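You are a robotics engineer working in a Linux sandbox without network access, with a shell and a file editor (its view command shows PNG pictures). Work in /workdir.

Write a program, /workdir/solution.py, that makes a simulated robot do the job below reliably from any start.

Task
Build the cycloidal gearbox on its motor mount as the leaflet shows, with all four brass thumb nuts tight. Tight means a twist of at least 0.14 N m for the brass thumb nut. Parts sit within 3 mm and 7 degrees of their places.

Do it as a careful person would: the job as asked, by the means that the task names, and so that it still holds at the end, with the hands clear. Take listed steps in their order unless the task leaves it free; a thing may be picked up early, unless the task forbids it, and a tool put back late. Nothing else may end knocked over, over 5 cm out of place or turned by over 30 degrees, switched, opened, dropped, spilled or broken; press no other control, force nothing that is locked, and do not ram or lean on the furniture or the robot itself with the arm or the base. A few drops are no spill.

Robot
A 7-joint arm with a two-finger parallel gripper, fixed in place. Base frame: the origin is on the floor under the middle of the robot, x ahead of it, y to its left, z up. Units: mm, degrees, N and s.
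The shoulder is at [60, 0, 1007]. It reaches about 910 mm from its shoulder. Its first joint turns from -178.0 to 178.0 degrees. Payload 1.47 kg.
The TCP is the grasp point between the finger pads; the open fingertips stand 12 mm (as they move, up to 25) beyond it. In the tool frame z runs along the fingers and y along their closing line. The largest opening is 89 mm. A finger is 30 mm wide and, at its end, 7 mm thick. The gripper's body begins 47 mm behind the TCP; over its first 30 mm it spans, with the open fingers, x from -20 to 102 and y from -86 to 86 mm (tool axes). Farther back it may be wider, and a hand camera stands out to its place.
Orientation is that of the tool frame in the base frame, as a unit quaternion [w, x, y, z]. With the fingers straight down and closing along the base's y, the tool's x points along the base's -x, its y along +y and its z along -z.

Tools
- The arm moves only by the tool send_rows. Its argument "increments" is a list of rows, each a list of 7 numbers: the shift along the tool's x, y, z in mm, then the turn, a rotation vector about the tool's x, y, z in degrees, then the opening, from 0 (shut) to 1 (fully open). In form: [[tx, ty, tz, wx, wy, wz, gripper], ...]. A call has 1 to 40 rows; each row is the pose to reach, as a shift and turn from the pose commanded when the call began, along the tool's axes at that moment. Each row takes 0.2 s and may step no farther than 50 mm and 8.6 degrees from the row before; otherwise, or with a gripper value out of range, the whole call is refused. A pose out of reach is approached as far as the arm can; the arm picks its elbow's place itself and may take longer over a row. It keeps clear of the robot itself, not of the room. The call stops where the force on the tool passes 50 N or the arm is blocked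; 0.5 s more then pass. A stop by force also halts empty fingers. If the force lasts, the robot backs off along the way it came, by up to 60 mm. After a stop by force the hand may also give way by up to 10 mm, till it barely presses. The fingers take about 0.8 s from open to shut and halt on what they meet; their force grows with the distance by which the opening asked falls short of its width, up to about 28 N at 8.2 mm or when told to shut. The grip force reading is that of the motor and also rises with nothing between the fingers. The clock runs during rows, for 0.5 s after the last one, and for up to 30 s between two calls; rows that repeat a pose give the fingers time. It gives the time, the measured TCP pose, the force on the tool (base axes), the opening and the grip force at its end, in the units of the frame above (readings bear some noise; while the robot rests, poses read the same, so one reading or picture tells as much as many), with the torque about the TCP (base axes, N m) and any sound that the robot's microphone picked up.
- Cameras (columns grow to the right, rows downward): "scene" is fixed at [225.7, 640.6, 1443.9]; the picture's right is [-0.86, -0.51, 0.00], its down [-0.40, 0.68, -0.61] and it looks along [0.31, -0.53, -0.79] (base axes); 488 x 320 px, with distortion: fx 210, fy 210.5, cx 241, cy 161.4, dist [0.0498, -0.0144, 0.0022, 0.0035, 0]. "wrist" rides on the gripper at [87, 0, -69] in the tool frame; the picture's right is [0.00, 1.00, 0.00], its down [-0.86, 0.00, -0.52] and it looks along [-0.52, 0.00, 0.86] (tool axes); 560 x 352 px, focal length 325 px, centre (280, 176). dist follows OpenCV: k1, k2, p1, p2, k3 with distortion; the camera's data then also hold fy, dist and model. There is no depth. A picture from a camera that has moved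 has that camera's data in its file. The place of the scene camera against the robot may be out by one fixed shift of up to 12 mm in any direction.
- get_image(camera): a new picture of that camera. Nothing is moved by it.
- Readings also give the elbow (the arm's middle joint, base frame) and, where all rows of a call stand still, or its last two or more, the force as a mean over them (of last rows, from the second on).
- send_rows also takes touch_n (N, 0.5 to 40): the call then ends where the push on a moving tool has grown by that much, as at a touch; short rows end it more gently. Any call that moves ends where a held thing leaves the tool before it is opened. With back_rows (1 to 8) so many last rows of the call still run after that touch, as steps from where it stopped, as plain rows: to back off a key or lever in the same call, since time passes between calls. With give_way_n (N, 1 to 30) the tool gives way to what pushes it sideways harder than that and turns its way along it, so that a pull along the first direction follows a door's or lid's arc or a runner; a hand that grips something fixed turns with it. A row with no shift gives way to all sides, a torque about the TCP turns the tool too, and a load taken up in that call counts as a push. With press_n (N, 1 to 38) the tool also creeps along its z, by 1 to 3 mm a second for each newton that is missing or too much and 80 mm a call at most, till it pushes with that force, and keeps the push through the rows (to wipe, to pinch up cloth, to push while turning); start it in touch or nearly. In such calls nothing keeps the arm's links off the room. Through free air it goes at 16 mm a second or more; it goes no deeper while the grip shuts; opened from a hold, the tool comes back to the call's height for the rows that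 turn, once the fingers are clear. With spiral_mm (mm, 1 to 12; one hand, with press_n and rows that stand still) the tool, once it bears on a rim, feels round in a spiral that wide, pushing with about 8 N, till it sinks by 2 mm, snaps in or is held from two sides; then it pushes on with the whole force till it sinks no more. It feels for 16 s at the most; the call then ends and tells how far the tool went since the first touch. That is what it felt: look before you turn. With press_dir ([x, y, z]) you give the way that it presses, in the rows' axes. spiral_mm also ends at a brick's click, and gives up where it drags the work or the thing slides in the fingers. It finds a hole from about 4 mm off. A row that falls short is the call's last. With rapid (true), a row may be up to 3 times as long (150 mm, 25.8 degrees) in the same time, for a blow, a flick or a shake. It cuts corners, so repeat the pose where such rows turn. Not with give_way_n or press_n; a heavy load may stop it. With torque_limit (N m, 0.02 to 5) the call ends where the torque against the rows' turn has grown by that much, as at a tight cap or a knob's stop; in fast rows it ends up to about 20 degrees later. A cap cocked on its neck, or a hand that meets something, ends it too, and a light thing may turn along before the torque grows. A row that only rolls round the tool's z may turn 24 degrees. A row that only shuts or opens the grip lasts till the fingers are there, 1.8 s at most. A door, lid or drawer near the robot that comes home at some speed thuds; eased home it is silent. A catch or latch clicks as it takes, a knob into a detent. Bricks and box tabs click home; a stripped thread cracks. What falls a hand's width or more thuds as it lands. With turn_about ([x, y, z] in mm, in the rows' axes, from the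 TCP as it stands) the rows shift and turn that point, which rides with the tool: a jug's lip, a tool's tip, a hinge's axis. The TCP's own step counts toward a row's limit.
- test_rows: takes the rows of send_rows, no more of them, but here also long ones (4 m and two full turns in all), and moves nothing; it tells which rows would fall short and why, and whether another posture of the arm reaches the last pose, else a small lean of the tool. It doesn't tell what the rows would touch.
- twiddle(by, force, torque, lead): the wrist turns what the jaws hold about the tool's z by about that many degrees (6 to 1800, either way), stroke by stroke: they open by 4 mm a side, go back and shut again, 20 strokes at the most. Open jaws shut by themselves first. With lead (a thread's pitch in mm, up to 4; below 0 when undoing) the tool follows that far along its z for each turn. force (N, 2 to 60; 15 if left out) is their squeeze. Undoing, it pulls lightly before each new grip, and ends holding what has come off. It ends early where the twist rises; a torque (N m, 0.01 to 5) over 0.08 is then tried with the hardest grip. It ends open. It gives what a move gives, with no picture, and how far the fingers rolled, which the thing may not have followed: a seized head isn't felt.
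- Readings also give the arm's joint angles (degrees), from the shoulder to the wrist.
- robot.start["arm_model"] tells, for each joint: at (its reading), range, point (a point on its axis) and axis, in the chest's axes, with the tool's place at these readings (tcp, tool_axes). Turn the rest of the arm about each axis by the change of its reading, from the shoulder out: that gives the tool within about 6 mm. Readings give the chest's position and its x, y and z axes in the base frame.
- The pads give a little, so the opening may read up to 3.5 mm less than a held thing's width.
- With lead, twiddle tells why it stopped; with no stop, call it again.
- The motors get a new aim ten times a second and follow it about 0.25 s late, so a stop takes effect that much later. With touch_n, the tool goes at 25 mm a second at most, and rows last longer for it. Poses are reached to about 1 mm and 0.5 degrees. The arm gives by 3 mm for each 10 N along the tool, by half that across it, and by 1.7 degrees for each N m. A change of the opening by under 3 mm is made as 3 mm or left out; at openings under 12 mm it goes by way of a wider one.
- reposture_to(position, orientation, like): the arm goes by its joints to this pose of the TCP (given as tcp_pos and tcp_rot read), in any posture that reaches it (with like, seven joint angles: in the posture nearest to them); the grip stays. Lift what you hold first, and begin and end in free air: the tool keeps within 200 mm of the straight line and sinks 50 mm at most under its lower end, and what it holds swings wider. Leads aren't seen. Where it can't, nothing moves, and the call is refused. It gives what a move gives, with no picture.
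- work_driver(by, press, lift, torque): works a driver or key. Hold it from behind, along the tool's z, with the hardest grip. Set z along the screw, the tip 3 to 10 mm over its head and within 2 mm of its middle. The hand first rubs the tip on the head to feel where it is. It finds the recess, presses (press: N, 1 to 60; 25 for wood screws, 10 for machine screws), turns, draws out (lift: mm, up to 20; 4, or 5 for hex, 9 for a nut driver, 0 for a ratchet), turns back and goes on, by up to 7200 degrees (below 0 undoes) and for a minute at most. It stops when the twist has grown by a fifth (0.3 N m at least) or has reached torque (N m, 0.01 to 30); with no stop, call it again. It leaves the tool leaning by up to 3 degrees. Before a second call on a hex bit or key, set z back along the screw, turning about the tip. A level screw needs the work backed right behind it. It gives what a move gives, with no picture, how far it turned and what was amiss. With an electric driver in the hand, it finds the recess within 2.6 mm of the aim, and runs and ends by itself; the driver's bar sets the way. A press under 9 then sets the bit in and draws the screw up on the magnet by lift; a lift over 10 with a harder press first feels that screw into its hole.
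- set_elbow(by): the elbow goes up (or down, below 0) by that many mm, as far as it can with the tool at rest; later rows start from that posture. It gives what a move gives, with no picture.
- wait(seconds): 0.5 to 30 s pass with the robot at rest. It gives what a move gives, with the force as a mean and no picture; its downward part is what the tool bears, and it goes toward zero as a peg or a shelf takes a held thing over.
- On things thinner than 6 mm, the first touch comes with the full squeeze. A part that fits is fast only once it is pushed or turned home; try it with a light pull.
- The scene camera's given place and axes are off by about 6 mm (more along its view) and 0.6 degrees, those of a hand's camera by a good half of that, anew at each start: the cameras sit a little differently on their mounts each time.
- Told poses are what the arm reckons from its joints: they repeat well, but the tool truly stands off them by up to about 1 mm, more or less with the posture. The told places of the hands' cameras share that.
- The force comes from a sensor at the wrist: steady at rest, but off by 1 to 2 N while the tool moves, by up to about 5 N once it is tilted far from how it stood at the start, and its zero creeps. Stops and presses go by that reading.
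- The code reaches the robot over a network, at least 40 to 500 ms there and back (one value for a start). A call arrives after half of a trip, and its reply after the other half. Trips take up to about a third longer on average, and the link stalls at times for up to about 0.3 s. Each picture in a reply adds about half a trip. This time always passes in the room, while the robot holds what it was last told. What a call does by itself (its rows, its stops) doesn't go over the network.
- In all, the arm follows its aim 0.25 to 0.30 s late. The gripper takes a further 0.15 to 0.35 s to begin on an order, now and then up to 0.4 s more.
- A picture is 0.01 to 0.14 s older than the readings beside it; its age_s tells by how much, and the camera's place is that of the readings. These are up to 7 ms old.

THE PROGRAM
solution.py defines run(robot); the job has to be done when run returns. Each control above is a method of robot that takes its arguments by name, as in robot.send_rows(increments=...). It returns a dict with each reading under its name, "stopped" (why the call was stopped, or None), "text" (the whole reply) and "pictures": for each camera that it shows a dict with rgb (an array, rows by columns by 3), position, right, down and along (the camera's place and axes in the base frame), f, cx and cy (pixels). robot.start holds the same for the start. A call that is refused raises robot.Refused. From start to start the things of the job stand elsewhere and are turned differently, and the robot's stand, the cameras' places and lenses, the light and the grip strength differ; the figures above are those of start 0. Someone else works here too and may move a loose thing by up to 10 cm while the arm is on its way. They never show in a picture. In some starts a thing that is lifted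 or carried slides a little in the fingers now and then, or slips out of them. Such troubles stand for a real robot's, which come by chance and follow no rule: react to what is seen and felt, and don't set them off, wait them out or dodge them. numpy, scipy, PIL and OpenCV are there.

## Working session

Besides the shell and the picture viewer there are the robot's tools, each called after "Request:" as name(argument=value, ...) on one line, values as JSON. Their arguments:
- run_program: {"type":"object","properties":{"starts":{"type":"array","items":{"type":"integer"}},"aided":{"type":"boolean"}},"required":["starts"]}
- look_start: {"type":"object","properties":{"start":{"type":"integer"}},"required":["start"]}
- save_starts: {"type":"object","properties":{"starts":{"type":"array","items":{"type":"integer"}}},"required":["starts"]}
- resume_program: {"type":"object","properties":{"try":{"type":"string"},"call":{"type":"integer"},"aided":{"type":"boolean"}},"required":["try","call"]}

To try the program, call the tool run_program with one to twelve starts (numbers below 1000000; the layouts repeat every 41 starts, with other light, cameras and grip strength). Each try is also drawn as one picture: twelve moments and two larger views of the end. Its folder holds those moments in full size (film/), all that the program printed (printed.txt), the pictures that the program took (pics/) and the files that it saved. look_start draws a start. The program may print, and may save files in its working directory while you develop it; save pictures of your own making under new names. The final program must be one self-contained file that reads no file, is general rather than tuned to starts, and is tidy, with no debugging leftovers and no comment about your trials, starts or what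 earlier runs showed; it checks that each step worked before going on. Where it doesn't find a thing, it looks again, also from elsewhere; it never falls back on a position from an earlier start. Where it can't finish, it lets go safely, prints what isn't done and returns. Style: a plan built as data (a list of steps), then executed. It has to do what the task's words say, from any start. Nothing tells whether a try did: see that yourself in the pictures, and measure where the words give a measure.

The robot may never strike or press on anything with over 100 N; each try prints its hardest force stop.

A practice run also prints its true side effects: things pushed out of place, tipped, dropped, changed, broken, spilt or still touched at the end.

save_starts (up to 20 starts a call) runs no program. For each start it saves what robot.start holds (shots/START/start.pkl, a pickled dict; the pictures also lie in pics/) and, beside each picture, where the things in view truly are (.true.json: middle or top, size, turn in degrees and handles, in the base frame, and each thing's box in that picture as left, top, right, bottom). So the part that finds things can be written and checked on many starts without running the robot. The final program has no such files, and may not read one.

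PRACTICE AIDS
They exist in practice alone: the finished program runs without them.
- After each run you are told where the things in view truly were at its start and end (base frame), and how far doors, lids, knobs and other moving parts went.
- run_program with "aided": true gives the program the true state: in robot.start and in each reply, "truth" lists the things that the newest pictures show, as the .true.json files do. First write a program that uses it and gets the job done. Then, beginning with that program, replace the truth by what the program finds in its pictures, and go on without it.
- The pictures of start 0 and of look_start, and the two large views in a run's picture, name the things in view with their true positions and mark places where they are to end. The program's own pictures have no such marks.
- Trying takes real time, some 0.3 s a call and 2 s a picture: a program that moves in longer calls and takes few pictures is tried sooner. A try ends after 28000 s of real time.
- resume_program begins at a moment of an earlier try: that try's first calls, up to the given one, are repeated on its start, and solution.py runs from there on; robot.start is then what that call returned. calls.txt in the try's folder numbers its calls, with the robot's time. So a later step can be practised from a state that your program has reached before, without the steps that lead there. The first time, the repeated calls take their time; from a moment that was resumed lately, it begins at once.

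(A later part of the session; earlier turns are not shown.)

```bash
cd /workdir && cat src/00* src/10* src/20*
```

```text
"""Builds the cycloidal gearbox on its motor mount. Units: mm, degrees, N."""
import re
from contextlib import suppress
from dataclasses import dataclass, replace
from functools import lru_cache
from itertools import product

import cv2
import numpy as np
from scipy.ndimage import binary_fill_holes, gaussian_filter1d, maximum_filter
from scipy.optimize import least_squares
from scipy.spatial.transform import Rotation


class Trouble(Exception):
    """A step did not work; the message says what was seen or felt."""


# ---------------------------------------------------------------- geometry
# The pose of a thing is [x, y, z of its foot, yaw]; a fallen thing leans toward its yaw.
# An outline is an array of rows [point, normal]; the normal points away from the face it bounds.

UP = np.array([0.0, 0.0, 1.0])


def polar(radius, angle, z=0.0):
    return np.array([radius * np.cos(np.radians(angle)), radius * np.sin(np.radians(angle)), z])


def heading(vector):
    return float(np.degrees(np.arctan2(vector[1], vector[0])))


def wrap(angle, period=360.0):
    return (angle + period / 2) % period - period / 2


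def apart(a, b):
    """Distance as seen from above."""
    return float(np.hypot(a[0] - b[0], a[1] - b[1]))


def spin(angle):
    c, s, _ = polar(1, angle)
    return np.array([[c, -s, 0], [s, c, 0], [0, 0, 1]])


def placed(rows, pose):
    """Points, or an outline, taken from a thing's own frame to the base frame."""
    rows, turn = np.asarray(rows, float), spin(pose[3]).T
    points = rows[..., :3] @ turn + pose[:3]
    return points if rows.shape[-1] == 3 else np.hstack([points, rows[:, 3:] @ turn])


def leaning(points, lean):
    c, s, _ = polar(1, lean)
    return points @ np.array([[c, 0, -s], [0, 1, 0], [s, 0, c]])


def rim(radius, centre, count=40, start=0.0, end=360.0):
    angles = start + (np.arange(count) + 0.5) * (end - start) / count
    return np.array([[*(polar(radius, a) + centre), *polar(1, a)] for a in angles])


def drum(radius, low, high):
    return np.vstack([rim(radius, z * UP, 24)[:, :3] for z in (low, high)])


def hollow(outline):
    return outline * [1, 1, 1, -1, -1, -1]


def holes(number, circle, radius, z, first=0.0):
    return np.vstack([hollow(rim(radius, polar(circle, first + 360 * k / number, z), 14))
                      for k in range(number)])


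def side(distance, half, z, angle=0.0, count=16):
    rows = [[distance, y, z, 1, 0, 0] for y in np.linspace(-half, half, count)]
    return placed(rows, [0, 0, 0, angle])


def dee(radius, flat, x, z):
    """A circle round (x, 0) with a flat toward +x."""
    cut = np.degrees(np.arccos(flat / radius))
    return np.vstack([rim(radius, [x, 0, z], 24, cut + 8, 352 - cut),
                      side(x + flat, 0.75 * polar(radius, cut)[1], z, count=12)])


def lobes(valley, z):
    a = np.linspace(0, 2 * np.pi, 98, endpoint=False)
    radius = 27.85 - 1.8 * np.cos(7 * a) - 0.19 * np.cos(14 * a)
    points = np.stack([radius * np.cos(a), radius * np.sin(a), np.full_like(a, z)], 1)
    normals = np.cross(np.roll(points, -1, 0) - np.roll(points, 1, 0), UP)
    normals /= np.linalg.norm(normals, axis=1, keepdims=True)
    return placed(np.hstack([points, normals]), [0, 0, 0, valley])


# ---------------------------------------------------------------- the kit

BENCH_Z = 740.0          # height of the bench top
PLATE = 60.0             # heights on the mount, from its foot
WASHER = PLATE + 1.8
SHAFT_TOP = PLATE + 25.5
POST_TOP = PLATE + 28.2
STUD_TOP = PLATE + 46.3
THROW = 1.8              # eccentricity of the cams
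DRIVE_CIRCLE = 19.0
PIN_CIRCLE = 32.0
STUD_CIRCLE = 40.0 * 2 ** 0.5


@dataclass(eq=False)
class Kind:
    name: str
    outline: np.ndarray   # edges of its upper faces, the main face first
    shade: tuple          # mix of R, G, B and greenness in which those faces stand out bright
    hues: tuple           # range of the main face's hue, None for grey
    period: float         # turn after which it looks the same, 0 if round
    half: tuple           # half length, half width and corner radius from above
    height: float
    width: float = 0.0    # between the fingers
    probe: float = 1.0    # opening at which the fingertips bear on it alone, once it is fitted
    tips: float = 2.5     # height of the fingertips over its foot, when gripped
    ledge: float = 0.0    # height of its wide part, where it is gripped above that
    push: float = 10.0    # force that it stands without tipping in the fingers
    body: tuple = ()      # its convex pieces, the widest first
    rests: tuple = (0, 90)   # leans at which it rests on a level; 180 too if its ends differ

    def __post_init__(self):
        self.body = self.body or (drum(self.width / 2, 0, self.height),)
        self.hull = np.vstack(self.body)
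        self.size = np.hypot(self.half[0], self.height / 2)

    @property
    def face(self):
        return self.outline[np.abs(self.outline[:, 2] - self.outline[0, 2]) < 2.5]


def cam_outline(offset):
    return np.vstack([rim(7.6, 9 * UP), hollow(dee(4.6, 3.4, offset, 9))])


def ring_outline(outer, inner, z):
    return np.vstack([rim(outer, z * UP), hollow(rim(inner, z * UP, 28))])


def disc_outline(valley):
    return np.vstack([lobes(valley, 9), holes(7, DRIVE_CIRCLE, 4.3, 9), hollow(rim(12.3, 9 * UP))])


def square(half, z):
    return np.vstack([side(50, half, z, 90 * k) for k in range(4)])


RED_CAM = Kind("red cam", cam_outline(-THROW), (1, -0.3, 0), (-20, 20), 360,
               (8, 8, 8), 9, 16, 11, push=3)
BLUE_CAM = Kind("blue cam", cam_outline(THROW), (0, -0.3, 1), (200, 250), 360,
                (8, 8, 8), 9, 16, 11, push=3)
BUSH = Kind("bronze bush", ring_outline(11.5, 8.8, 9), (1, 0, -0.3), (25, 75), 0,
            (12, 12, 12), 9, 24, 19.5, push=3)
NUT = Kind("thumb nut", ring_outline(9.3, 3.7, 14), (1, 0, -0.3), (33, 80), 0,
           (10, 10, 10), 14, 20, 10, 3.5, body=(drum(10, 4, 14), drum(7, 0, 4)), rests=(0, 90, 180))
ORANGE_DISC = Kind("orange disc", disc_outline(0), (1, 0, -0.3), (8, 34), 360 / 7,
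                   (30, 30, 30), 9, 56.6, 36)
TEAL_DISC = Kind("teal disc", disc_outline(180), (-0.8, 0.3, 1), (160, 195), 360 / 7,
                 (30, 30, 30), 9, 56.6, 36)
FLANGE = Kind("output flange", np.vstack([rim(25, 23.5 * UP, 60), rim(11.6, 52 * UP)]),
              (0, -0.3, 0, -250), None, 360 / 7, (25, 25, 25), 52, 24, 14, 38, 23.5,
              body=(drum(25, 17, 23.5), drum(12, 23.5, 52), drum(21, 0, 17)), rests=(0, 115, 180))
COVER = Kind("cover", np.vstack([square(40, 9), holes(8, PIN_CIRCLE, 4.6, 9),
                                 holes(4, STUD_CIRCLE, 3.4, 9, 45), ring_outline(20.4, 12.6, 23.7)]),
             (0.6, -0.3, 0.7), None, 90, (50, 50, 6), 24, 42, 31, 12.5, 10,
             body=(np.vstack([square(47, 0), square(47, 10)])[:, :3], drum(21, 10, 24)), rests=(0, 180))
PIN = Kind("ring pin", rim(3.0, 46 * UP, 20), (-0.3, 0, 1), None, 0, (4, 4, 4), 46, 8, 1, 33)
RACK = Kind("pin rack", np.vstack([side(62, 25, 20, a, 12) for a in (0, 180)]
                                  + [side(32, 54, 20, a, 24) for a in (90, 270)]),
            (1.3, -0.5, -0.2), (15, 65), 180, (62, 32, 4), 20)
MOUNT = Kind("motor mount", np.vstack([square(27, PLATE), holes(8, PIN_CIRCLE, 4.3, PLATE),
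                                       hollow(rim(23, WASHER * UP, 48))]),
             (0.6, -0.3, 0.7), None, 90, (50, 50, 6), STUD_TOP)
RACK_HOLES = np.array([[x, y, 5.0] for y in (-16, 16) for x in (-45, -15, 15, 45)])
LEAFLET_HALF, LEAFLET_DEPTH, LEAFLET_HEIGHT = 210.0, 193.0, 265.0
DISCS = ORANGE_DISC, TEAL_DISC


# ---------------------------------------------------------------- seeing

CAMERA_AT = np.array([87.0, 0.0, -69.0])                       # in the tool frame
CAMERA_AXES = np.array([[0, 1, 0], [-0.8562, 0, -0.5167], [-0.5167, 0, 0.8562]]).T
MAT_COLOUR = np.array([0.76, 1.0, 0.84])
# What may be amiss with the hand camera: shift, turn, focal length (%), distortion (%).
LENS_SPREAD = np.array([3.0, 3.0, 3.0, 0.5, 0.5, 0.5, 1.5, 2.0])


def tip_reach(width):
    """How far the fingertips stand beyond the TCP at an opening."""
    return float(np.sqrt(55 ** 2 - (width / 2 - 9) ** 2) - 29.9)


def greenness(rgb):
    return np.log((rgb[..., 1] + 4) / (0.7 * rgb[..., 0] + 0.3 * rgb[..., 2] + 4))


class View:
    """A picture with its camera. Pixels that show the fingers are left out."""

    def __init__(self, picture, lens=np.zeros(8), width=None):
        self.rgb = np.asarray(picture["rgb"], np.float32)
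        axes = np.array([picture["right"], picture["down"], picture["along"]], float).T
        self.told = np.array(picture["position"], float), Rotation.from_matrix(axes).as_matrix(), picture["f"]
        self.middle = np.array([picture["cx"], picture["cy"]]) - 0.5
        self.correct(lens)
        self.clear = np.zeros(self.rgb.shape[:2], np.float32)
        self.clear[2:-2, 2:-2] = 1
        if width is not None:
            tool = self.told[1] @ CAMERA_AXES.T
            for way in (-1, 1):
                finger = [[x, way * (width / 2 + y), tip_reach(width) - back]
                          for x in (-15, 15) for y, back in ((1, 0), (8, 0), (1, 60), (22, 60))]
                self.hide((np.array(finger) - CAMERA_AT) @ tool.T + self.told[0])

    def correct(self, lens):
        place, axes, focal = self.told
        self.place = place + axes @ lens[:3]
        self.axes = axes @ Rotation.from_rotvec(lens[3:6], degrees=True).as_matrix()
        self.focal, self.bulge = focal * (1 + lens[6] / 100), lens[7] / 100

    def hide(self, points):
        """Leaves out what lies behind the hull of these points."""
        cv2.fillConvexPoly(self.clear, cv2.convexHull(self.project(points).round().astype(np.int32)), 0)

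    def project(self, points):
        local = (points - self.place) @ self.axes
        flat = np.clip(local[..., :2] / np.maximum(local[..., 2:], 1.0), -2, 2)
        return flat * self.focal * (1 + self.bulge * (flat ** 2).sum(-1, keepdims=True)) + self.middle

    def sample(self, image, points, smooth=cv2.INTER_LINEAR):
        pixels = self.project(points if points.ndim == 3 else points[None]).astype(np.float32)
        values = cv2.remap(image, pixels[..., 0], pixels[..., 1], smooth)
        return values if points.ndim == 3 else values[0]

    def shows(self, points):
        return self.sample(self.clear, points) > 0.99

    def shaded(self, shade):
        return np.dstack([self.rgb, greenness(self.rgb)])[..., :len(shade)] @ np.float32(shade)

    def balanced(self):
        """The picture with the green mat as its white balance."""
        pixels = self.rgb[::4, ::4].reshape(-1, 3)
        mat = pixels[(greenness(pixels) > 0.12) & (pixels[:, 1] > 35)]
        return np.float32(self.rgb * (MAT_COLOUR / np.median(mat, 0) if len(mat) > 200 else 1 / 128))


def across_sight(view, point):
    """Two axes across the line of sight to a point, and one along it."""
    return np.linalg.svd([point - view.place])[2][[1, 2, 0]]


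def level_grid(centre, span, step, z):
    ticks = np.arange(-round(span / step), round(span / step) + 1) * step
    x, y = np.meshgrid(ticks + centre[0], ticks + centre[1])
    return np.stack([x, y, np.full_like(x, z)], -1)


def match(view, kind, near, span, step, yaws=None):
    """Slides a kind's outline over the picture; gives (score, pose), the best first."""
    face = kind.face
    size = np.hypot(face[:, 0], face[:, 1]).max()
    if yaws is None:
        yaws = np.arange(0, kind.period, step * (30 if size < 10 else 100 / size)) if kind.period else [0]
    grid = level_grid(near, span + size + 2 * step, step, near[2] + face[0, 2])
    image = cv2.GaussianBlur(view.sample(view.shaded(kind.shade), grid), (0, 0), 0.8)
    slope_y, slope_x = np.gradient(image)
    seen = cv2.erode(view.shows(grid).astype(np.float32), np.ones((5, 5)))
    weight = seen / (np.hypot(slope_x, slope_y) + 4.0)
    reach = int(size / step) + 2
    best, best_yaw = np.full(image.shape, -1.0), np.zeros(image.shape)
    for yaw in yaws:
        rows = placed(face, [0, 0, 0, yaw])
        across, down = (np.round(rows[:, :2] / step).astype(int) + reach).T
        score = 0
        for slope, normal in ((slope_x, rows[:, 3]), (slope_y, rows[:, 4])):
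            kernel = np.zeros((2 * reach + 1,) * 2, np.float32)
            np.add.at(kernel, (down, across), -normal / len(rows))
            score = score + cv2.filter2D(slope * weight, -1, kernel, borderType=cv2.BORDER_CONSTANT)
        best_yaw[score > best] = yaw
        best = np.maximum(best, score)
    inside = np.abs(grid[..., :2] - near[:2]).max(-1) <= span
    peaks = np.argwhere((best == maximum_filter(best, reach)) & (best > 0.2) & inside)
    found = [(best[i, j], np.array([*grid[i, j, :2], near[2], best_yaw[i, j]])) for i, j in peaks]
    return sorted(found, key=lambda hit: -hit[0])


def has_colour(view, kind, pose):
    rows = placed(kind.face, pose)
    points = rows[:, :3] - (1.2 if kind.half[0] < 15 else 2.0) * rows[:, 3:]
    points = points[view.shows(points)]
    if len(points) < len(rows) / 3:
        return False
    rgb = np.median(view.sample(view.balanced(), points), 0)
    hue, saturation, _ = cv2.cvtColor(rgb[None, None], cv2.COLOR_RGB2HSV)[0, 0]
    if kind.hues is None:
        return saturation < 0.3 and not (90 < hue < 170 and saturation > 0.15)
    glares = kind in (BUSH, NUT) and np.median(view.sample(view.rgb, points).max(1)) > 235
    return glares or ((hue - kind.hues[0]) % 360 <= kind.hues[1] - kind.hues[0] and saturation > 0.15)


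def find_edges(view, image, rows, window):
    """For each outline point: the pixel where the face ends, the edge's normal, and if it is there."""
    step = min(0.1, window / 10) if window < 2.5 else window / 25
    offsets = np.arange(-window - 3 * step, window + 3.5 * step, step)
    lines = rows[:, None, :3] + rows[:, None, 3:] * offsets[None, :, None]
    fall = -gaussian_filter1d(view.sample(image, lines, cv2.INTER_CUBIC), 0.2 / step, 1, order=1) / step
    at = fall.argmax(1)
    points = rows[:, :3] + rows[:, 3:] * offsets[at][:, None]
    pixel_size = np.linalg.norm(points - view.place, axis=1) / view.focal
    there = (at > 2) & (at < len(offsets) - 3) & (fall.max(1) * pixel_size > 4) & view.shows(points)
    pixels = view.project(points)
    along = view.project(points + 0.1 * np.cross(UP, rows[:, 3:])) - pixels
    along /= np.linalg.norm(along, axis=1, keepdims=True) + 1e-9
    return pixels, along[:, ::-1] * [1, -1], there


def fit(views, shade, model, guess, spread, windows=(2.0, 1.0, 0.8)):
    """Adjusts the numbers of a model till its outline lies on the edges in the views.

    Gives the numbers and the share of the outline in view that lies on an edge."""
    guess, spread = np.array(guess, float), np.array(spread, float)
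    images = [view.shaded(shade) for view in views]
    change = np.zeros(len(guess))
    for window in windows:
        rows = model(guess + change * spread)
        edges = [find_edges(view, image, rows, window) for view, image in zip(views, images)]

        def misses(trial):
            points = model(guess + trial * spread)[:, :3]
            return np.concatenate([((view.project(points) - pixels) * normals).sum(1)[there]
                                   for view, (pixels, normals, there) in zip(views, edges)])

        def softened(trial):
            miss, scale = misses(trial), max(0.4, window / 2)
            return np.concatenate([np.sign(miss) * scale * np.sqrt(np.log1p((miss / scale) ** 2)), trial])

        change = least_squares(softened, change, max_nfev=15).x
    on_edge = (np.abs(misses(change)) < 1.0).sum()
    in_view = sum(view.shows(rows[:, :3]).sum() for view in views)
    return guess + change * spread, on_edge / max(in_view, len(rows) * len(views) / 2)


def refine(views, kind, pose, rise=0.01, windows=(2.0, 1.0, 0.8)):
    """Fits the pose of a thing; rise is how unsure its height is."""
    return fit(views, kind.shade, lambda trial: placed(kind.outline, trial), pose,
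               [5, 5, rise, 20 if kind.period else 0.01], windows)


def spot(view, kind, near, span, step, least=0.4):
    """The things of a kind that a view shows round a place, as (score, pose), the best first."""
    return [(score, pose) for score, pose in match(view, kind, np.asarray(near, float), span, step)[:12]
            if score > least and has_colour(view, kind, pose)]


def standing(views, kind, near):
    """The score and the pose of a thing that stands about level near a place, at whatever height."""
    face, step = kind.face[0, 2] * UP, 0.6 if kind.half[1] < 30 else 1.0
    hits = [(*hit, view) for view in views for hit in match(view, kind, near, 14, step)[:1]]
    hits = sorted((hit for hit in hits if hit[0] > 0.5), key=lambda hit: -hit[0])[:3]
    if len(hits) < 2:
        return 0.0, None
    scores, poses, views = zip(*hits)
    across = [across_sight(view, pose[:3] + face)[:2] for pose, view in zip(poses, views)]
    point, missed, *_ = np.linalg.lstsq(np.vstack(across), np.ravel([a @ v.place for a, v in zip(across, views)]), rcond=None)
    if missed.sum() > 8 or not any(map(has_colour, views, [kind] * 3, poses)):
        return 0.0, None
    return scores[1], refine(views, kind, np.r_[point - face, poses[0][3]], rise=3)[0]


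def mat_bearing(picture):
    """In which direction the green mat lies from the shoulder."""
    view = View(picture)
    grid = level_grid(SHOULDER, 800, 8, BENCH_Z)
    rgb = cv2.GaussianBlur(view.sample(view.rgb, grid), (0, 0), 1.5)
    usable = view.shows(grid) & (np.linalg.norm(grid[..., :2] - SHOULDER[:2], axis=-1) < 800)
    green = greenness(rgb)
    mat = usable & (green > np.mean(np.percentile(green[usable], [20, 95])))
    count, labels, sizes, _ = cv2.connectedComponentsWithStats(mat.astype(np.uint8))
    if count < 2:
        return 0.0
    return heading(grid[labels == 1 + sizes[1:, cv2.CC_STAT_AREA].argmax()].mean(0) - SHOULDER)


def calibrate(views, mount):
    """Finds the hand camera's errors and the mount's pose from views all round the mount."""
    def model(numbers):
        for view in views:
            view.correct(numbers[:8])
        return placed(MOUNT.outline, numbers[8:])

    targets = []
    for view in views:
        hits = match(view, MOUNT, mount, 14, 0.8, mount[3] + np.arange(-4, 5, 2))
        if not hits:
            raise Trouble("the mount is missing in a close view")
        pose, _ = refine([view], MOUNT, hits[0][1], 8, (3.0, 1.5, 1.0))
        targets.append(view.project(placed(MOUNT.outline, pose)[::8, :3]))
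    guess, spread = np.r_[np.zeros(8), mount], np.r_[LENS_SPREAD, 20, 20, 0.15, 10]

    def misses(change):
        points = model(guess + change * spread)[::8, :3]
        return np.concatenate([(view.project(points) - target).ravel()
                               for view, target in zip(views, targets)] + [change])

    rough = guess + least_squares(misses, np.zeros(12), loss="soft_l1").x * spread
    numbers, share = fit(views, MOUNT.shade, model, rough, spread, (1.2, 1.0))
    if share < 0.6:
        raise Trouble("the close views of the mount do not agree")
    return numbers[:8], numbers[8:]


def shaft_flat(view, mount):
    """The yaw of the flat on the motor shaft: on that side its bright end is cut away."""
    mount, _ = refine([view], MOUNT, mount, windows=(1.0,))
    edge = [[2.7, y, SHAFT_TOP - 0.8] for y in (-1, 0, 1)]
    sides = sorted((view.sample(view.rgb, placed(edge, [*mount[:3], yaw])).mean(), yaw)
                   for yaw in mount[3] + np.arange(0, 360, 90))
    if sides[0][0] > 0.8 * sides[1][0]:
        raise Trouble("the flat of the motor shaft is not seen")
    return sides[0][1]


def flange_yaw(view, pose):
    """The yaw of the standing flange, by the edges of the drive pins that show under its plate."""
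    across = polar(1, heading(pose[:3] - view.place) + 90)
    foot = pose[:3] + across * (across @ (refine([view], FLANGE, pose)[0] - pose)[:3])
    view.hide(rim(FLANGE.half[0] + 0.5, foot + 17 * UP)[:, :3])
    image = np.log(view.rgb.mean(2) + 10)

    def contrast(yaw):
        points = foot + [polar(DRIVE_CIRCLE, yaw + k * FLANGE.period, z) for k in range(7) for z in range(1, 14)]
        shades = [view.sample(image, points + way * across, cv2.INTER_CUBIC) for way in (-3.5, -1.3, 1.3, 3.5)]
        edges = np.sqrt(np.abs((shades[0] - shades[1]) * (shades[3] - shades[2])))
        return np.average(edges, weights=view.shows(points) + 1e-6)

    return max(np.arange(0, FLANGE.period, 0.5), key=contrast)

cat: 'src/00*': No such file or directory
```

```bash
cd /workdir && cat src/25* src/30* src/40*
```

```text
# ---------------------------------------------------------------- seeing fallen parts
# A part that has slipped out may lie anyhow and on anything. It is sought by its colour
# and silhouette in several pictures at once.

ODD_LEANS = {PIN: (75,), NUT: (35,), COVER: (10,), FLANGE: (15, 35, 55, 75, 95, 135)}


def ramp(values, none, full):
    return np.clip((np.float32(values) - none) / (full - none), 0, 1)


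def likeness(view, kind):
    """How much each pixel looks like a piece of that kind. Of a steel pin only the gleam shows."""
    rgb = cv2.GaussianBlur(view.balanced(), (0, 0), 0.7)
    hue, saturation, value = np.moveaxis(cv2.cvtColor(rgb, cv2.COLOR_RGB2HSV), -1, 0)
    if kind.hues:
        off_hue = np.abs(wrap(hue - np.mean(kind.hues))) / np.ptp(kind.hues)
        return ramp(off_hue, 0.55, 0.35) * ramp(saturation, 0.2, 0.6) * ramp(value, 0.1, 0.25)
    grey = ramp(greenness(128 * rgb), 0.2, 0.12) * ramp(saturation, 0.35, 0.2)
    if kind is PIN:
        white = np.uint8(np.clip(80 * rgb.min(2), 0, 255))
        return grey * ramp(cv2.subtract(white, cv2.medianBlur(white, 25)), 8, 48)
    if kind is FLANGE:
        return np.maximum(grey * ramp(value, 1.4, 0.9), ramp(value, 0.55, 0.4))
    return grey * ramp(value, 0.6, 0.9)


def shown_pieces(kind, lean):
    """The pieces of a part that have its likeness."""
    if kind is PIN:
        return [drum(2.4, 1, 45) - [2.8, 0, 0] if lean else drum(3.2, 45, 46)]
    return kind.body[:2]


def contrast(image, pieces, band):
    """For each place of a silhouette: how much brighter the image is in it than in a band round it."""
    size = 2 * (int(np.abs(np.vstack(pieces)).max()) + band) + 5
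    fine = np.zeros((3 * size, 3 * size), np.float32)
    for piece in pieces:
        cv2.fillConvexPoly(fine, cv2.convexHull(np.int32(3 * piece + 1.5 * size)), 1)
    inside = cv2.resize(fine, (size, size), interpolation=cv2.INTER_AREA)
    outside = cv2.dilate(inside, cv2.getStructuringElement(cv2.MORPH_ELLIPSE, (2 * band + 1,) * 2)) - inside
    return cv2.filter2D(image, -1, inside / inside.sum() - outside / outside.sum())


def glimpses(sights, kind, near, span):
    """The points over the mat at which several pictures show a spot of the kind's size, the clearest first."""
    thin = min(kind.width, kind.height)
    radius = 0.8 * np.sqrt(thin * kind.half[0] / 2)
    step = max(2, radius / 3)
    grid = level_grid(near, span, step, BENCH_Z).reshape(1, -1, 3) + np.arange(thin / 2, 140, step)[:, None, None] * UP
    spots = []
    for view, image in sights:
        pixels = radius * view.focal / np.linalg.norm(view.place - near)
        spots.append(view.sample(contrast(image, [drum(pixels, 0, 0)[:, :2]], int(pixels) + 2) * view.clear, grid))
    score = np.sort(spots, 0)[-3:-1].mean(0)
    peaks = (score == maximum_filter(score, 5)) & (score > 0.12)
    return grid[peaks][np.argsort(-score[peaks])]


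def fit_silhouette(sights, kind, near, span, attitudes, floor):
    """The best (score, middle, yaw, lean) of a part near a point. One that rests on the floor there counts more."""
    step = max(0.6, kind.size / 24)
    ticks = np.linspace(-span, span, 2 * min(12, round(span / step)) + 1)
    shifts = np.stack(np.meshgrid(ticks, ticks, ticks), -1).reshape(-1, 3)
    heights, sides, fits = near[2] + shifts[:, 2] - floor(near + shifts), [], []
    for view, image in sights:
        frame = across_sight(view, near)
        patch = view.sample(image, near + level_grid((0, 0), 1.8 * span + 1.7 * kind.size, step, 0) @ frame)
        x, y, _ = np.round(shifts @ frame.T / step).astype(int).T + len(patch) // 2
        sides.append((frame[:2].T / step, patch, y * len(patch) + x))
    for yaw, lean in attitudes:
        hull, *pieces = [leaning(piece - kind.height / 2 * UP, lean) @ spin(yaw).T
                         for piece in (kind.hull, *shown_pieces(kind, lean))]
        score = np.mean([contrast(patch, [piece @ frame for piece in pieces], max(4, int(3 / step))).take(index)
                         for frame, patch, index in sides], 0) - 0.05 * (lean not in kind.rests)
        propped = 0.15 if kind is PIN and not lean else 0.7
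        score -= np.interp(heights + hull[:, 2].min(), [-26, -21, -5, -0.7, 0.7, 6], [1, propped, 0.15, 0, 0, 0.12])
        fits.append((score.max(), near + shifts[score.argmax()], yaw, lean))
    return max(fits, key=lambda found: found[0])


def lying(sights, kind, near, floor):
    """The score, pose and lean of a part of which there is a glimpse at a point."""
    attitudes = [(yaw, lean) for lean in kind.rests + ODD_LEANS.get(kind, (20, 40, 65))
                 for yaw in range(0, 360, 10 if lean % 180 or kind is COVER else 360)]
    _, middle, yaw, lean = fit_silhouette(sights, kind, near, kind.size, attitudes, floor)
    attitudes = [(yaw + turn, lean + more) for turn in range(-6, 7, 2)
                 for more in ((0,) if lean in kind.rests else (-9, -4, 0, 4, 9))]
    score, middle, yaw, lean = fit_silhouette(sights, kind, middle, kind.size / 5, attitudes, floor)
    lean = lean if lean > 25 else 0
    return score, np.r_[placed(leaning(-kind.height / 2 * UP, lean), [*middle, yaw]), yaw], lean


# ---------------------------------------------------------------- moving
# The tool's attitude is a yaw, the heading in which its camera looks, and a tilt,
# which swings the fingers toward that heading. Yaws are not wrapped: they follow joint 7.

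SHOULDER = np.array([60.0, 0.0, 1007.0])
FULL_OPENING = 88.8
WRIST_REACH = 646.0


def attitude(yaw, tilt=0.0):
    return Rotation.from_euler("ZY", [yaw, 180 - tilt], degrees=True).as_matrix()


def easy_yaw(point):
    """The yaw at which joint 7 stands in the middle of its range."""
    return heading(np.asarray(point)[:2] - SHOULDER[:2]) + 180


def easy_tilt(point):
    """A raised hand that leans more than this over a point folds the arm."""
    return float(np.interp(apart(point, SHOULDER), [350, 550, 800], [-15, -28, -45]))


def stretch(point, yaw, tilt):
    """How far the wrist is from the shoulder."""
    along = attitude(yaw, tilt)[:, 2]
    flange = point - 246.8 * along - SHOULDER
    outward = flange - (flange @ along) * along
    return float(np.linalg.norm(flange - 76 * outward / np.linalg.norm(outward)))


def in_reach(point, yaw, tilt, spare=6.0):
    return 130 < stretch(point, yaw, tilt) < WRIST_REACH - spare and abs(yaw - easy_yaw(point)) < 168


class Hand:
    """The arm and its gripper, with their latest readings."""

    def __init__(self, robot):
        self.robot = robot
        self.lens = np.zeros(8)
        self.note(robot.start)
        self.opening = self.width

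    def note(self, reply):
        w, x, y, z = reply["tcp_rot"]
        self.at = np.array(reply["tcp_pos"], float)
        self.axes = Rotation.from_quat([x, y, z, w]).as_matrix()
        self.width, self.joints = reply["width"], reply["joint angles"]
        self.force = np.array(reply["contact_force"], float)
        by_joint = easy_yaw(self.at) - self.joints[6]
        self.yaw = by_joint + wrap(heading(self.axes[:, 1]) - 90 - by_joint)
        self.tilt = float(np.degrees(np.arcsin(-self.axes[2, 0])))
        return reply

    @property
    def holding(self):
        return self.opening == 0 and self.width > 3

    def send(self, rows, **options):
        grip = float(np.clip(self.opening / FULL_OPENING, 0, 1))
        held = self.holding
        reply = self.note(self.robot.send_rows(increments=[[*map(float, row), grip] for row in rows], **options))
        if held and (not self.holding or "left the tool" in (reply["stopped"] or "")):
            self.width = 0.0
            raise Trouble("the fingers hold nothing")
        return reply

    def stand(self, rows, **options):
        return self.send([np.zeros(6)] * rows, **options)

    def row(self, point, axes):
        turn = Rotation.from_matrix(self.axes.T @ axes).as_rotvec(degrees=True)
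        return np.r_[self.axes.T @ (point - self.at), turn]

    def move(self, point, yaw=None, tilt=None, rest=0, pace=45.0, **options):
        """Goes straight to a pose, easing in and out, and rests there for some rows."""
        goal = np.r_[point, self.yaw if yaw is None else yaw, self.tilt if tilt is None else tilt]
        while True:
            start = np.r_[self.at, self.yaw, self.tilt]
            way = goal - start
            length = max(np.linalg.norm(way[:3]) / pace, np.linalg.norm(way[3:]) / 8, 1e-6)
            if length <= 20:
                break
            halfway = start + way / 2
            self.move(halfway[:3], *halfway[3:])
        ease = [step for step in (0.07, 0.4) if 3 * step < length]
        margin = max(ease, default=0)
        marks = np.linspace(margin, length - margin, int(np.ceil(length - 2 * margin)) + 1)[1:]
        marks = [*ease[1:], *marks, *[length - step for step in ([0] + ease)[-2::-1]]]
        poses = [start + way * mark / length for mark in marks]
        rows = [self.row(pose[:3], attitude(*pose[3:])) for pose in poses]
        reply = self.send(rows + rows[-1:] * rest, **options)
        if "touch_n" in options and reply["stopped"]:
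            return False
        if reply["stopped"] or np.linalg.norm(self.at - goal[:3]) > 5 or abs(self.yaw - goal[3]) > 3:
            raise Trouble(f"the arm did not get to {goal.round()}: {reply['stopped'] or 'out of reach'}")
        return True

    def creep(self, way, touch, step=2.4):
        """Shifts the tool slowly; tells whether it went all the way without a touch."""
        count = int(np.clip(np.linalg.norm(way) / step, 1, 40))
        rows = [self.row(self.at + way * (k + 1) / count, self.axes) for k in range(count)]
        return not self.send(rows, touch_n=touch)["stopped"]

    def press(self, force, rows, **options):
        """Presses down for a while, and then takes the strain out of the arm."""
        unloaded = self.force
        stopped = self.stand(rows, press_n=force, press_dir=[*map(float, -self.axes[2])], **options)["stopped"]
        for _ in range(0 if stopped else 5):
            load = self.force - unloaded
            if np.linalg.norm(load) < 2:
                break
            self.send([np.r_[load @ self.axes * max(0.3, 1.2 / np.linalg.norm(load)), 0, 0, 0]] * 2)
        return stopped or ""

    def twiddle(self, **arguments):
        stopped = self.note(self.robot.twiddle(**arguments))["stopped"]
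        self.opening = self.width
        return stopped or ""

    def rise(self, z):
        if self.at[2] < z - 3:
            self.move([*self.at[:2], z])

    def square_up(self, point, yaw, tilt=0.0):
        """Goes to a pose in free air by the joints, ending with the elbow on top."""
        x, y, z, w = Rotation.from_matrix(attitude(yaw, tilt)).as_quat()
        like = [easy_yaw(point) - 180, 10, 0, 100, 0, 70, easy_yaw(point) - yaw]
        self.note(self.robot.reposture_to(position=[*map(float, point)], like=[*map(float, like)],
                                          orientation=[*map(float, (w, x, y, z))]))

    def grip(self, opening):
        self.opening = opening
        self.stand(1)

    def look(self):
        return View(self.robot.get_image(camera="wrist")["pictures"]["wrist"], self.lens, self.width)

    def look_at(self, target, distance, yaw, tilt, pixel=(0, 0)):
        """Takes a picture that shows the target so many pixels off its middle."""
        self.move(viewpoint(target, distance, yaw, tilt, pixel), yaw, tilt, rest=3)
        return self.look()


def viewpoint(target, distance, yaw, tilt, pixel=(0, 0)):
    ray = CAMERA_AXES @ np.r_[pixel, 325.0]
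    return np.asarray(target[:3]) - attitude(yaw, tilt) @ (CAMERA_AT + distance * ray / np.linalg.norm(ray))


# ---------------------------------------------------------------- the bench

LOOSE = {RACK: 1, COVER: 1, ORANGE_DISC: 1, TEAL_DISC: 1, FLANGE: 1, BUSH: 2, NUT: 4,
         RED_CAM: 1, BLUE_CAM: 1, PIN: 8}
MAP_STEP = 4.0
SHELF_HALF = 25.0        # a small part may come to rest on a thing of this half width
CLEAR_SIGHT = 0.68       # score of a sighting that leaves no doubt
STRAY_CREDIT = 0.17      # a silhouette scores so much less than an outline


@dataclass(eq=False)
class Thing:
    kind: Kind
    pose: np.ndarray
    score: float = 1.0
    square: bool = True      # whether it is known to stand level
    lean: float = 0.0

    def points(self, own):
        return placed(leaning(own, self.lean), self.pose)

    @property
    def middle(self):
        return self.points(self.kind.height / 2 * UP)

    def blocks(self):
        """The room that it takes, as (pose, half sizes, height)."""
        kind = self.kind
        if self.lean:
            hull = leaning(kind.hull, self.lean)
            length, width, height = np.ptp(hull, axis=0)
            foot = placed(hull.min(0) + [length / 2, width / 2, 0], self.pose)
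            return [(np.r_[foot, self.pose[3]], (length / 2, width / 2, 0), height)]
        if kind.ledge:
            return [(self.pose, kind.half, kind.ledge), (self.pose, (kind.width / 2,) * 3, kind.height)]
        return [(self.pose, kind.half, kind.height)]


@lru_cache(maxsize=None)
def hand_points(opening):
    """Points on the hull of the fingers, the gripper and its camera, in the tool frame."""
    points = []
    for back in np.arange(0, 70, 6.0):
        thickness = min(42, 8 + max(0, back - 22))
        points += [[x, way * (opening / 2 + y), tip_reach(opening) - back]
                   for x in np.linspace(-1, 1, 5) * (15 if back < 45 else 20)
                   for y in (1, thickness / 2, thickness) for way in (-1, 1)]
    points += [[x, y, z] for x, z in ((-20, -67), (-20, -57), (-20, -47), (-7, -47), (7, -47), (20, -47))
               for y in np.linspace(-1, 1, 17) * (opening / 2 + 42)]
    points += [[x, y, -47] for x in np.linspace(32, 102, 8) for y in np.linspace(-35, 35, 8)]
    points += [polar(1, angle, z) * [40, 55, 1] for angle in range(0, 360, 10)
               for z in (-77, -87, -97, -107, -120, -140, -240)]
    return np.array(points)


def distance_outside(points, pose, half):
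    """How far points lie outside a rounded rectangle, as seen from above."""
    over = np.abs((points - pose[:3]) @ spin(pose[3]))[..., :2] - (np.array(half[:2]) - half[2])
    return np.linalg.norm(np.maximum(over, 0), axis=-1) + np.minimum(over.max(-1), 0) - half[2]


class Bench:
    """What is known of the bench: the mat, the leaflet, the mount and the loose things."""

    def __init__(self, mount):
        self.mount = mount
        self.leaflet = None
        self.things, self.built = [], []
        self.racked = list(RACK_HOLES)
        self.fallen = set()      # the kinds of which one has slipped out of the fingers
        self.tried = []          # places and tool yaws at which the present step has had no luck
        self.grid = level_grid(mount, 600, MAP_STEP, BENCH_Z)
        self.mat = np.zeros(self.grid.shape[:2], bool)
        self.seen = np.zeros(self.grid.shape[:2], bool)

    def all(self, kind):
        return [thing for thing in self.things if thing.kind is kind]

    def left(self, kind):
        """How many things of a kind lie loose."""
        return LOOSE[kind] - sum(thing.kind is kind for thing in self.built) - len(self.racked) * (kind is PIN)

    def lacks(self, kind):
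        return sum(thing.score > CLEAR_SIGHT for thing in self.all(kind)) < self.left(kind)

    def tries(self, thing):
        return [yaw for place, yaw in self.tried if apart(place, thing.middle) < 15]

    def take_in(self, view, kinds):
        """Adds what a view shows of the mat and of things that stand on it."""
        green, shown = greenness(cv2.blur(view.sample(view.rgb, self.grid), (2, 2))), view.shows(self.grid)
        if (green[shown] > 0.12).any():
            self.mat |= shown & (green > np.median(green[shown & (green > 0.12)]) - 0.1)
        self.seen |= shown
        middle = view.place + view.axes[:, 2] * (self.mount[2] - view.place[2]) / view.axes[2, 2]
        span = 0.85 * np.linalg.norm(middle - view.place)
        for kind in kinds:
            step = 1.0 if kind.half[1] < 15 else 1.5 if kind.half[0] < 40 else 2.0
            for score, pose in spot(view, kind, middle, span, step, 0.5) if kind is not PIN else ():
                sight = np.linspace(pose[:3] + kind.height * UP, view.place, 100)
                if self.in_sight(sight):
                    self.add(Thing(kind, pose, score, square=kind not in self.fallen))

    def in_sight(self, line):
        """Whether a line passes the mount's plate by."""
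        at_plate = np.abs(line[:, 2] - self.mount[2] - PLATE + 4) < 4
        return not (distance_outside(line[at_plate], self.mount, MOUNT.half) < 0).any()

    def strays(self, views, kind, near, span):
        """What may be parts of a kind round a place, however and on whatever they lie; the likeliest first."""
        sights = [(view, likeness(view, kind)) for view in views]
        points, found = glimpses(sights, kind, near, span), []
        points = points[self.air(points) > max(2.5, min(kind.width, kind.height) / 4)]
        while len(points) and len(found) < (8 if kind is PIN else 4):
            point = points[0]
            clear = [(view, image) for view, image in sights
                     if view.shows(points[:1])[0] and self.in_sight(np.linspace(point, view.place, 100))]
            score, pose, lean = lying(clear if len(clear) > 1 else sights, kind, point, self.floor)
            found.append(Thing(kind, pose, score + STRAY_CREDIT, False, lean))
            for taken in (point, found[-1].middle):
                points = points[np.linalg.norm(points - taken, axis=1) > kind.size]
        return [thing for thing in sorted(found, key=lambda thing: -thing.score)
                if thing.score > 0.57 and self.air(thing.points(np.vstack(kind.body[:2]))).min() > -4.5]

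    def add(self, new):
        """Keeps the clearest sightings that do not overlap, as many as the kit has."""
        new.score -= 0.04 * len(self.tries(new))
        if not self.may_rest(new):
            return
        kept = []
        for thing in sorted(self.things + [new], key=lambda thing: -thing.score):
            free = not any(self.explains(other, thing) for other in kept)
            if free and sum(other.kind is thing.kind for other in kept) < self.left(thing.kind):
                kept.append(thing)
        self.things = kept

    def remove(self, *things):
        self.things = [thing for thing in self.things if thing not in things]

    def build_in(self, kind, pose):
        self.built.append(Thing(kind, pose))
        self.things = [thing for thing in self.things if thing.kind is not kind or self.may_rest(thing)]

    @staticmethod
    def explains(thing, other):
        """Whether the other sighting may be a piece of this thing."""
        (pose, half, _), (other_pose, other_half, _) = thing.blocks()[0], other.blocks()[0]
        level = abs(pose[2] - other_pose[2]) < 5 or half[1] < SHELF_HALF or thing.kind is other.kind
        gap = distance_outside(other_pose[:3], pose, half) - min(other_half[:2])
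        return level and gap < -4 and other_half[1] < 2 * half[1]

    def floor(self, points):
        """The height at which a part would come to rest if it fell from each of these points."""
        return np.max([np.where((distance_outside(points, pose, half) < 0) & (points[:, 2] > pose[2] + height - 3),
                                pose[2] + height, self.mount[2])
                       for pose, half, height in self.blocks() if min(half[:2]) >= SHELF_HALF], 0)

    def may_rest(self, thing):
        """Whether a sighting is on the mat or on top of something, and is not of a fitted part."""
        pose, half, _ = thing.blocks()[0]
        if any(other.kind is thing.kind and np.linalg.norm(other.middle - thing.middle) < 7 for other in self.built):
            return False
        outside = distance_outside(self.grid, pose, half)
        round_it = (outside > 3) & (outside < 20)
        return self.air(pose[None, :3])[0] < 8 or (round_it.any() and self.mat[round_it].mean() > 0.35)

    def find_leaflet(self):
        """Finds the leaflet's foot as a notch of its width in the mat."""
        evidence = np.where(self.mat, 1, np.where(self.seen, -1, 0)).astype(np.float32)
        offsets = level_grid((0, 0), LEAFLET_HALF + 50, MAP_STEP, 0)
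        best = 0.55
        for yaw in np.arange(0, 360, 2.0):
            x, y, _ = np.moveaxis(offsets @ spin(yaw), -1, 0)
            out, behind = np.abs(x) - LEAFLET_HALF, (y > 0) & (y < 28)
            areas = [(1, (out < 0) & (y < 0) & (y > -16)), (-1, (out < 0) & behind),
                     (1, (out > 0) & (out < 24) & behind), (-1, (out < 0) & (out > -24) & behind)]
            kernel = sum(sign * area / area.sum() for sign, area in areas) / 4
            score = cv2.filter2D(evidence, -1, kernel.astype(np.float32), borderType=cv2.BORDER_CONSTANT)
            if score.max() > best:
                best, self.leaflet = score.max(), np.r_[self.grid.reshape(-1, 3)[score.argmax()], yaw]

    def blocks(self, without=None):
        """Everything in the way, as (pose, half sizes, height)."""
        blocks = [(self.mount, (65, 50, 0), 6), (self.mount, (22, 22, 0), PLATE), (self.mount, (4, 4, 4), SHAFT_TOP),
                  (self.mount + [0, 0, PLATE - 10, 0], MOUNT.half, 10)]
        for angle in (45, 135, 225, 315):
            post = np.r_[placed(polar(STUD_CIRCLE, angle), self.mount), 0]
            blocks += [(post, (6, 6, 6), POST_TOP), (post, (3, 3, 3), STUD_TOP)]
        for rack in self.all(RACK):
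            blocks += [(np.r_[placed(hole, rack.pose), 0], PIN.half, PIN.height) for hole in self.racked]
        return blocks + [block for thing in self.things + self.built if thing is not without for block in thing.blocks()]

    def air(self, points):
        """How far each point is from anything known."""
        return np.min([np.maximum(distance_outside(points, pose, half), np.abs(points[:, 2] - pose[2] - height / 2) - height / 2)
                       for pose, half, height in self.blocks()], 0)

    def clearance(self, points, without=None):
        """The least air round points that come down from above."""
        least = min(np.maximum(distance_outside(points, pose, half), points[:, 2] - pose[2] - height).min()
                    for pose, half, height in self.blocks(without))
        if self.leaflet is not None:
            x, y, z = ((points - self.leaflet[:3]) @ spin(self.leaflet[3])).T
            off_face = (z * LEAFLET_DEPTH - y * LEAFLET_HEIGHT) / np.hypot(LEAFLET_DEPTH, LEAFLET_HEIGHT)
            outside = np.maximum.reduce([off_face, np.abs(x) - LEAFLET_HALF, z - LEAFLET_HEIGHT])
            least = min(least, outside.min() - 8)
        return float(least)

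    def room(self, point, yaw, tilt, opening, without=None):
        """How much air the hand has round it at a pose."""
        return self.clearance(hand_points(round(opening)) @ attitude(yaw, tilt).T + point, without)

    def free_spot(self, near, without):
        """A roomy place on the mat within easy reach."""
        air = cv2.distanceTransform(binary_fill_holes(self.mat).astype(np.uint8), cv2.DIST_L2, 5) * MAP_STEP
        for pose, half, height in self.blocks(without):
            air = np.minimum(air, distance_outside(self.grid, pose, half) - (35 if height > 55 else 0))
        reach = np.linalg.norm(self.grid[..., :2] - SHOULDER[:2], axis=-1)
        merit = np.minimum(air, 75) - np.maximum(np.abs(reach - 495) - 70, 0) - np.abs(reach - 495) / 50
        merit -= np.linalg.norm(self.grid[..., :2] - near[:2], axis=-1) / 20
        return self.grid.reshape(-1, 3)[merit.argmax()]
```

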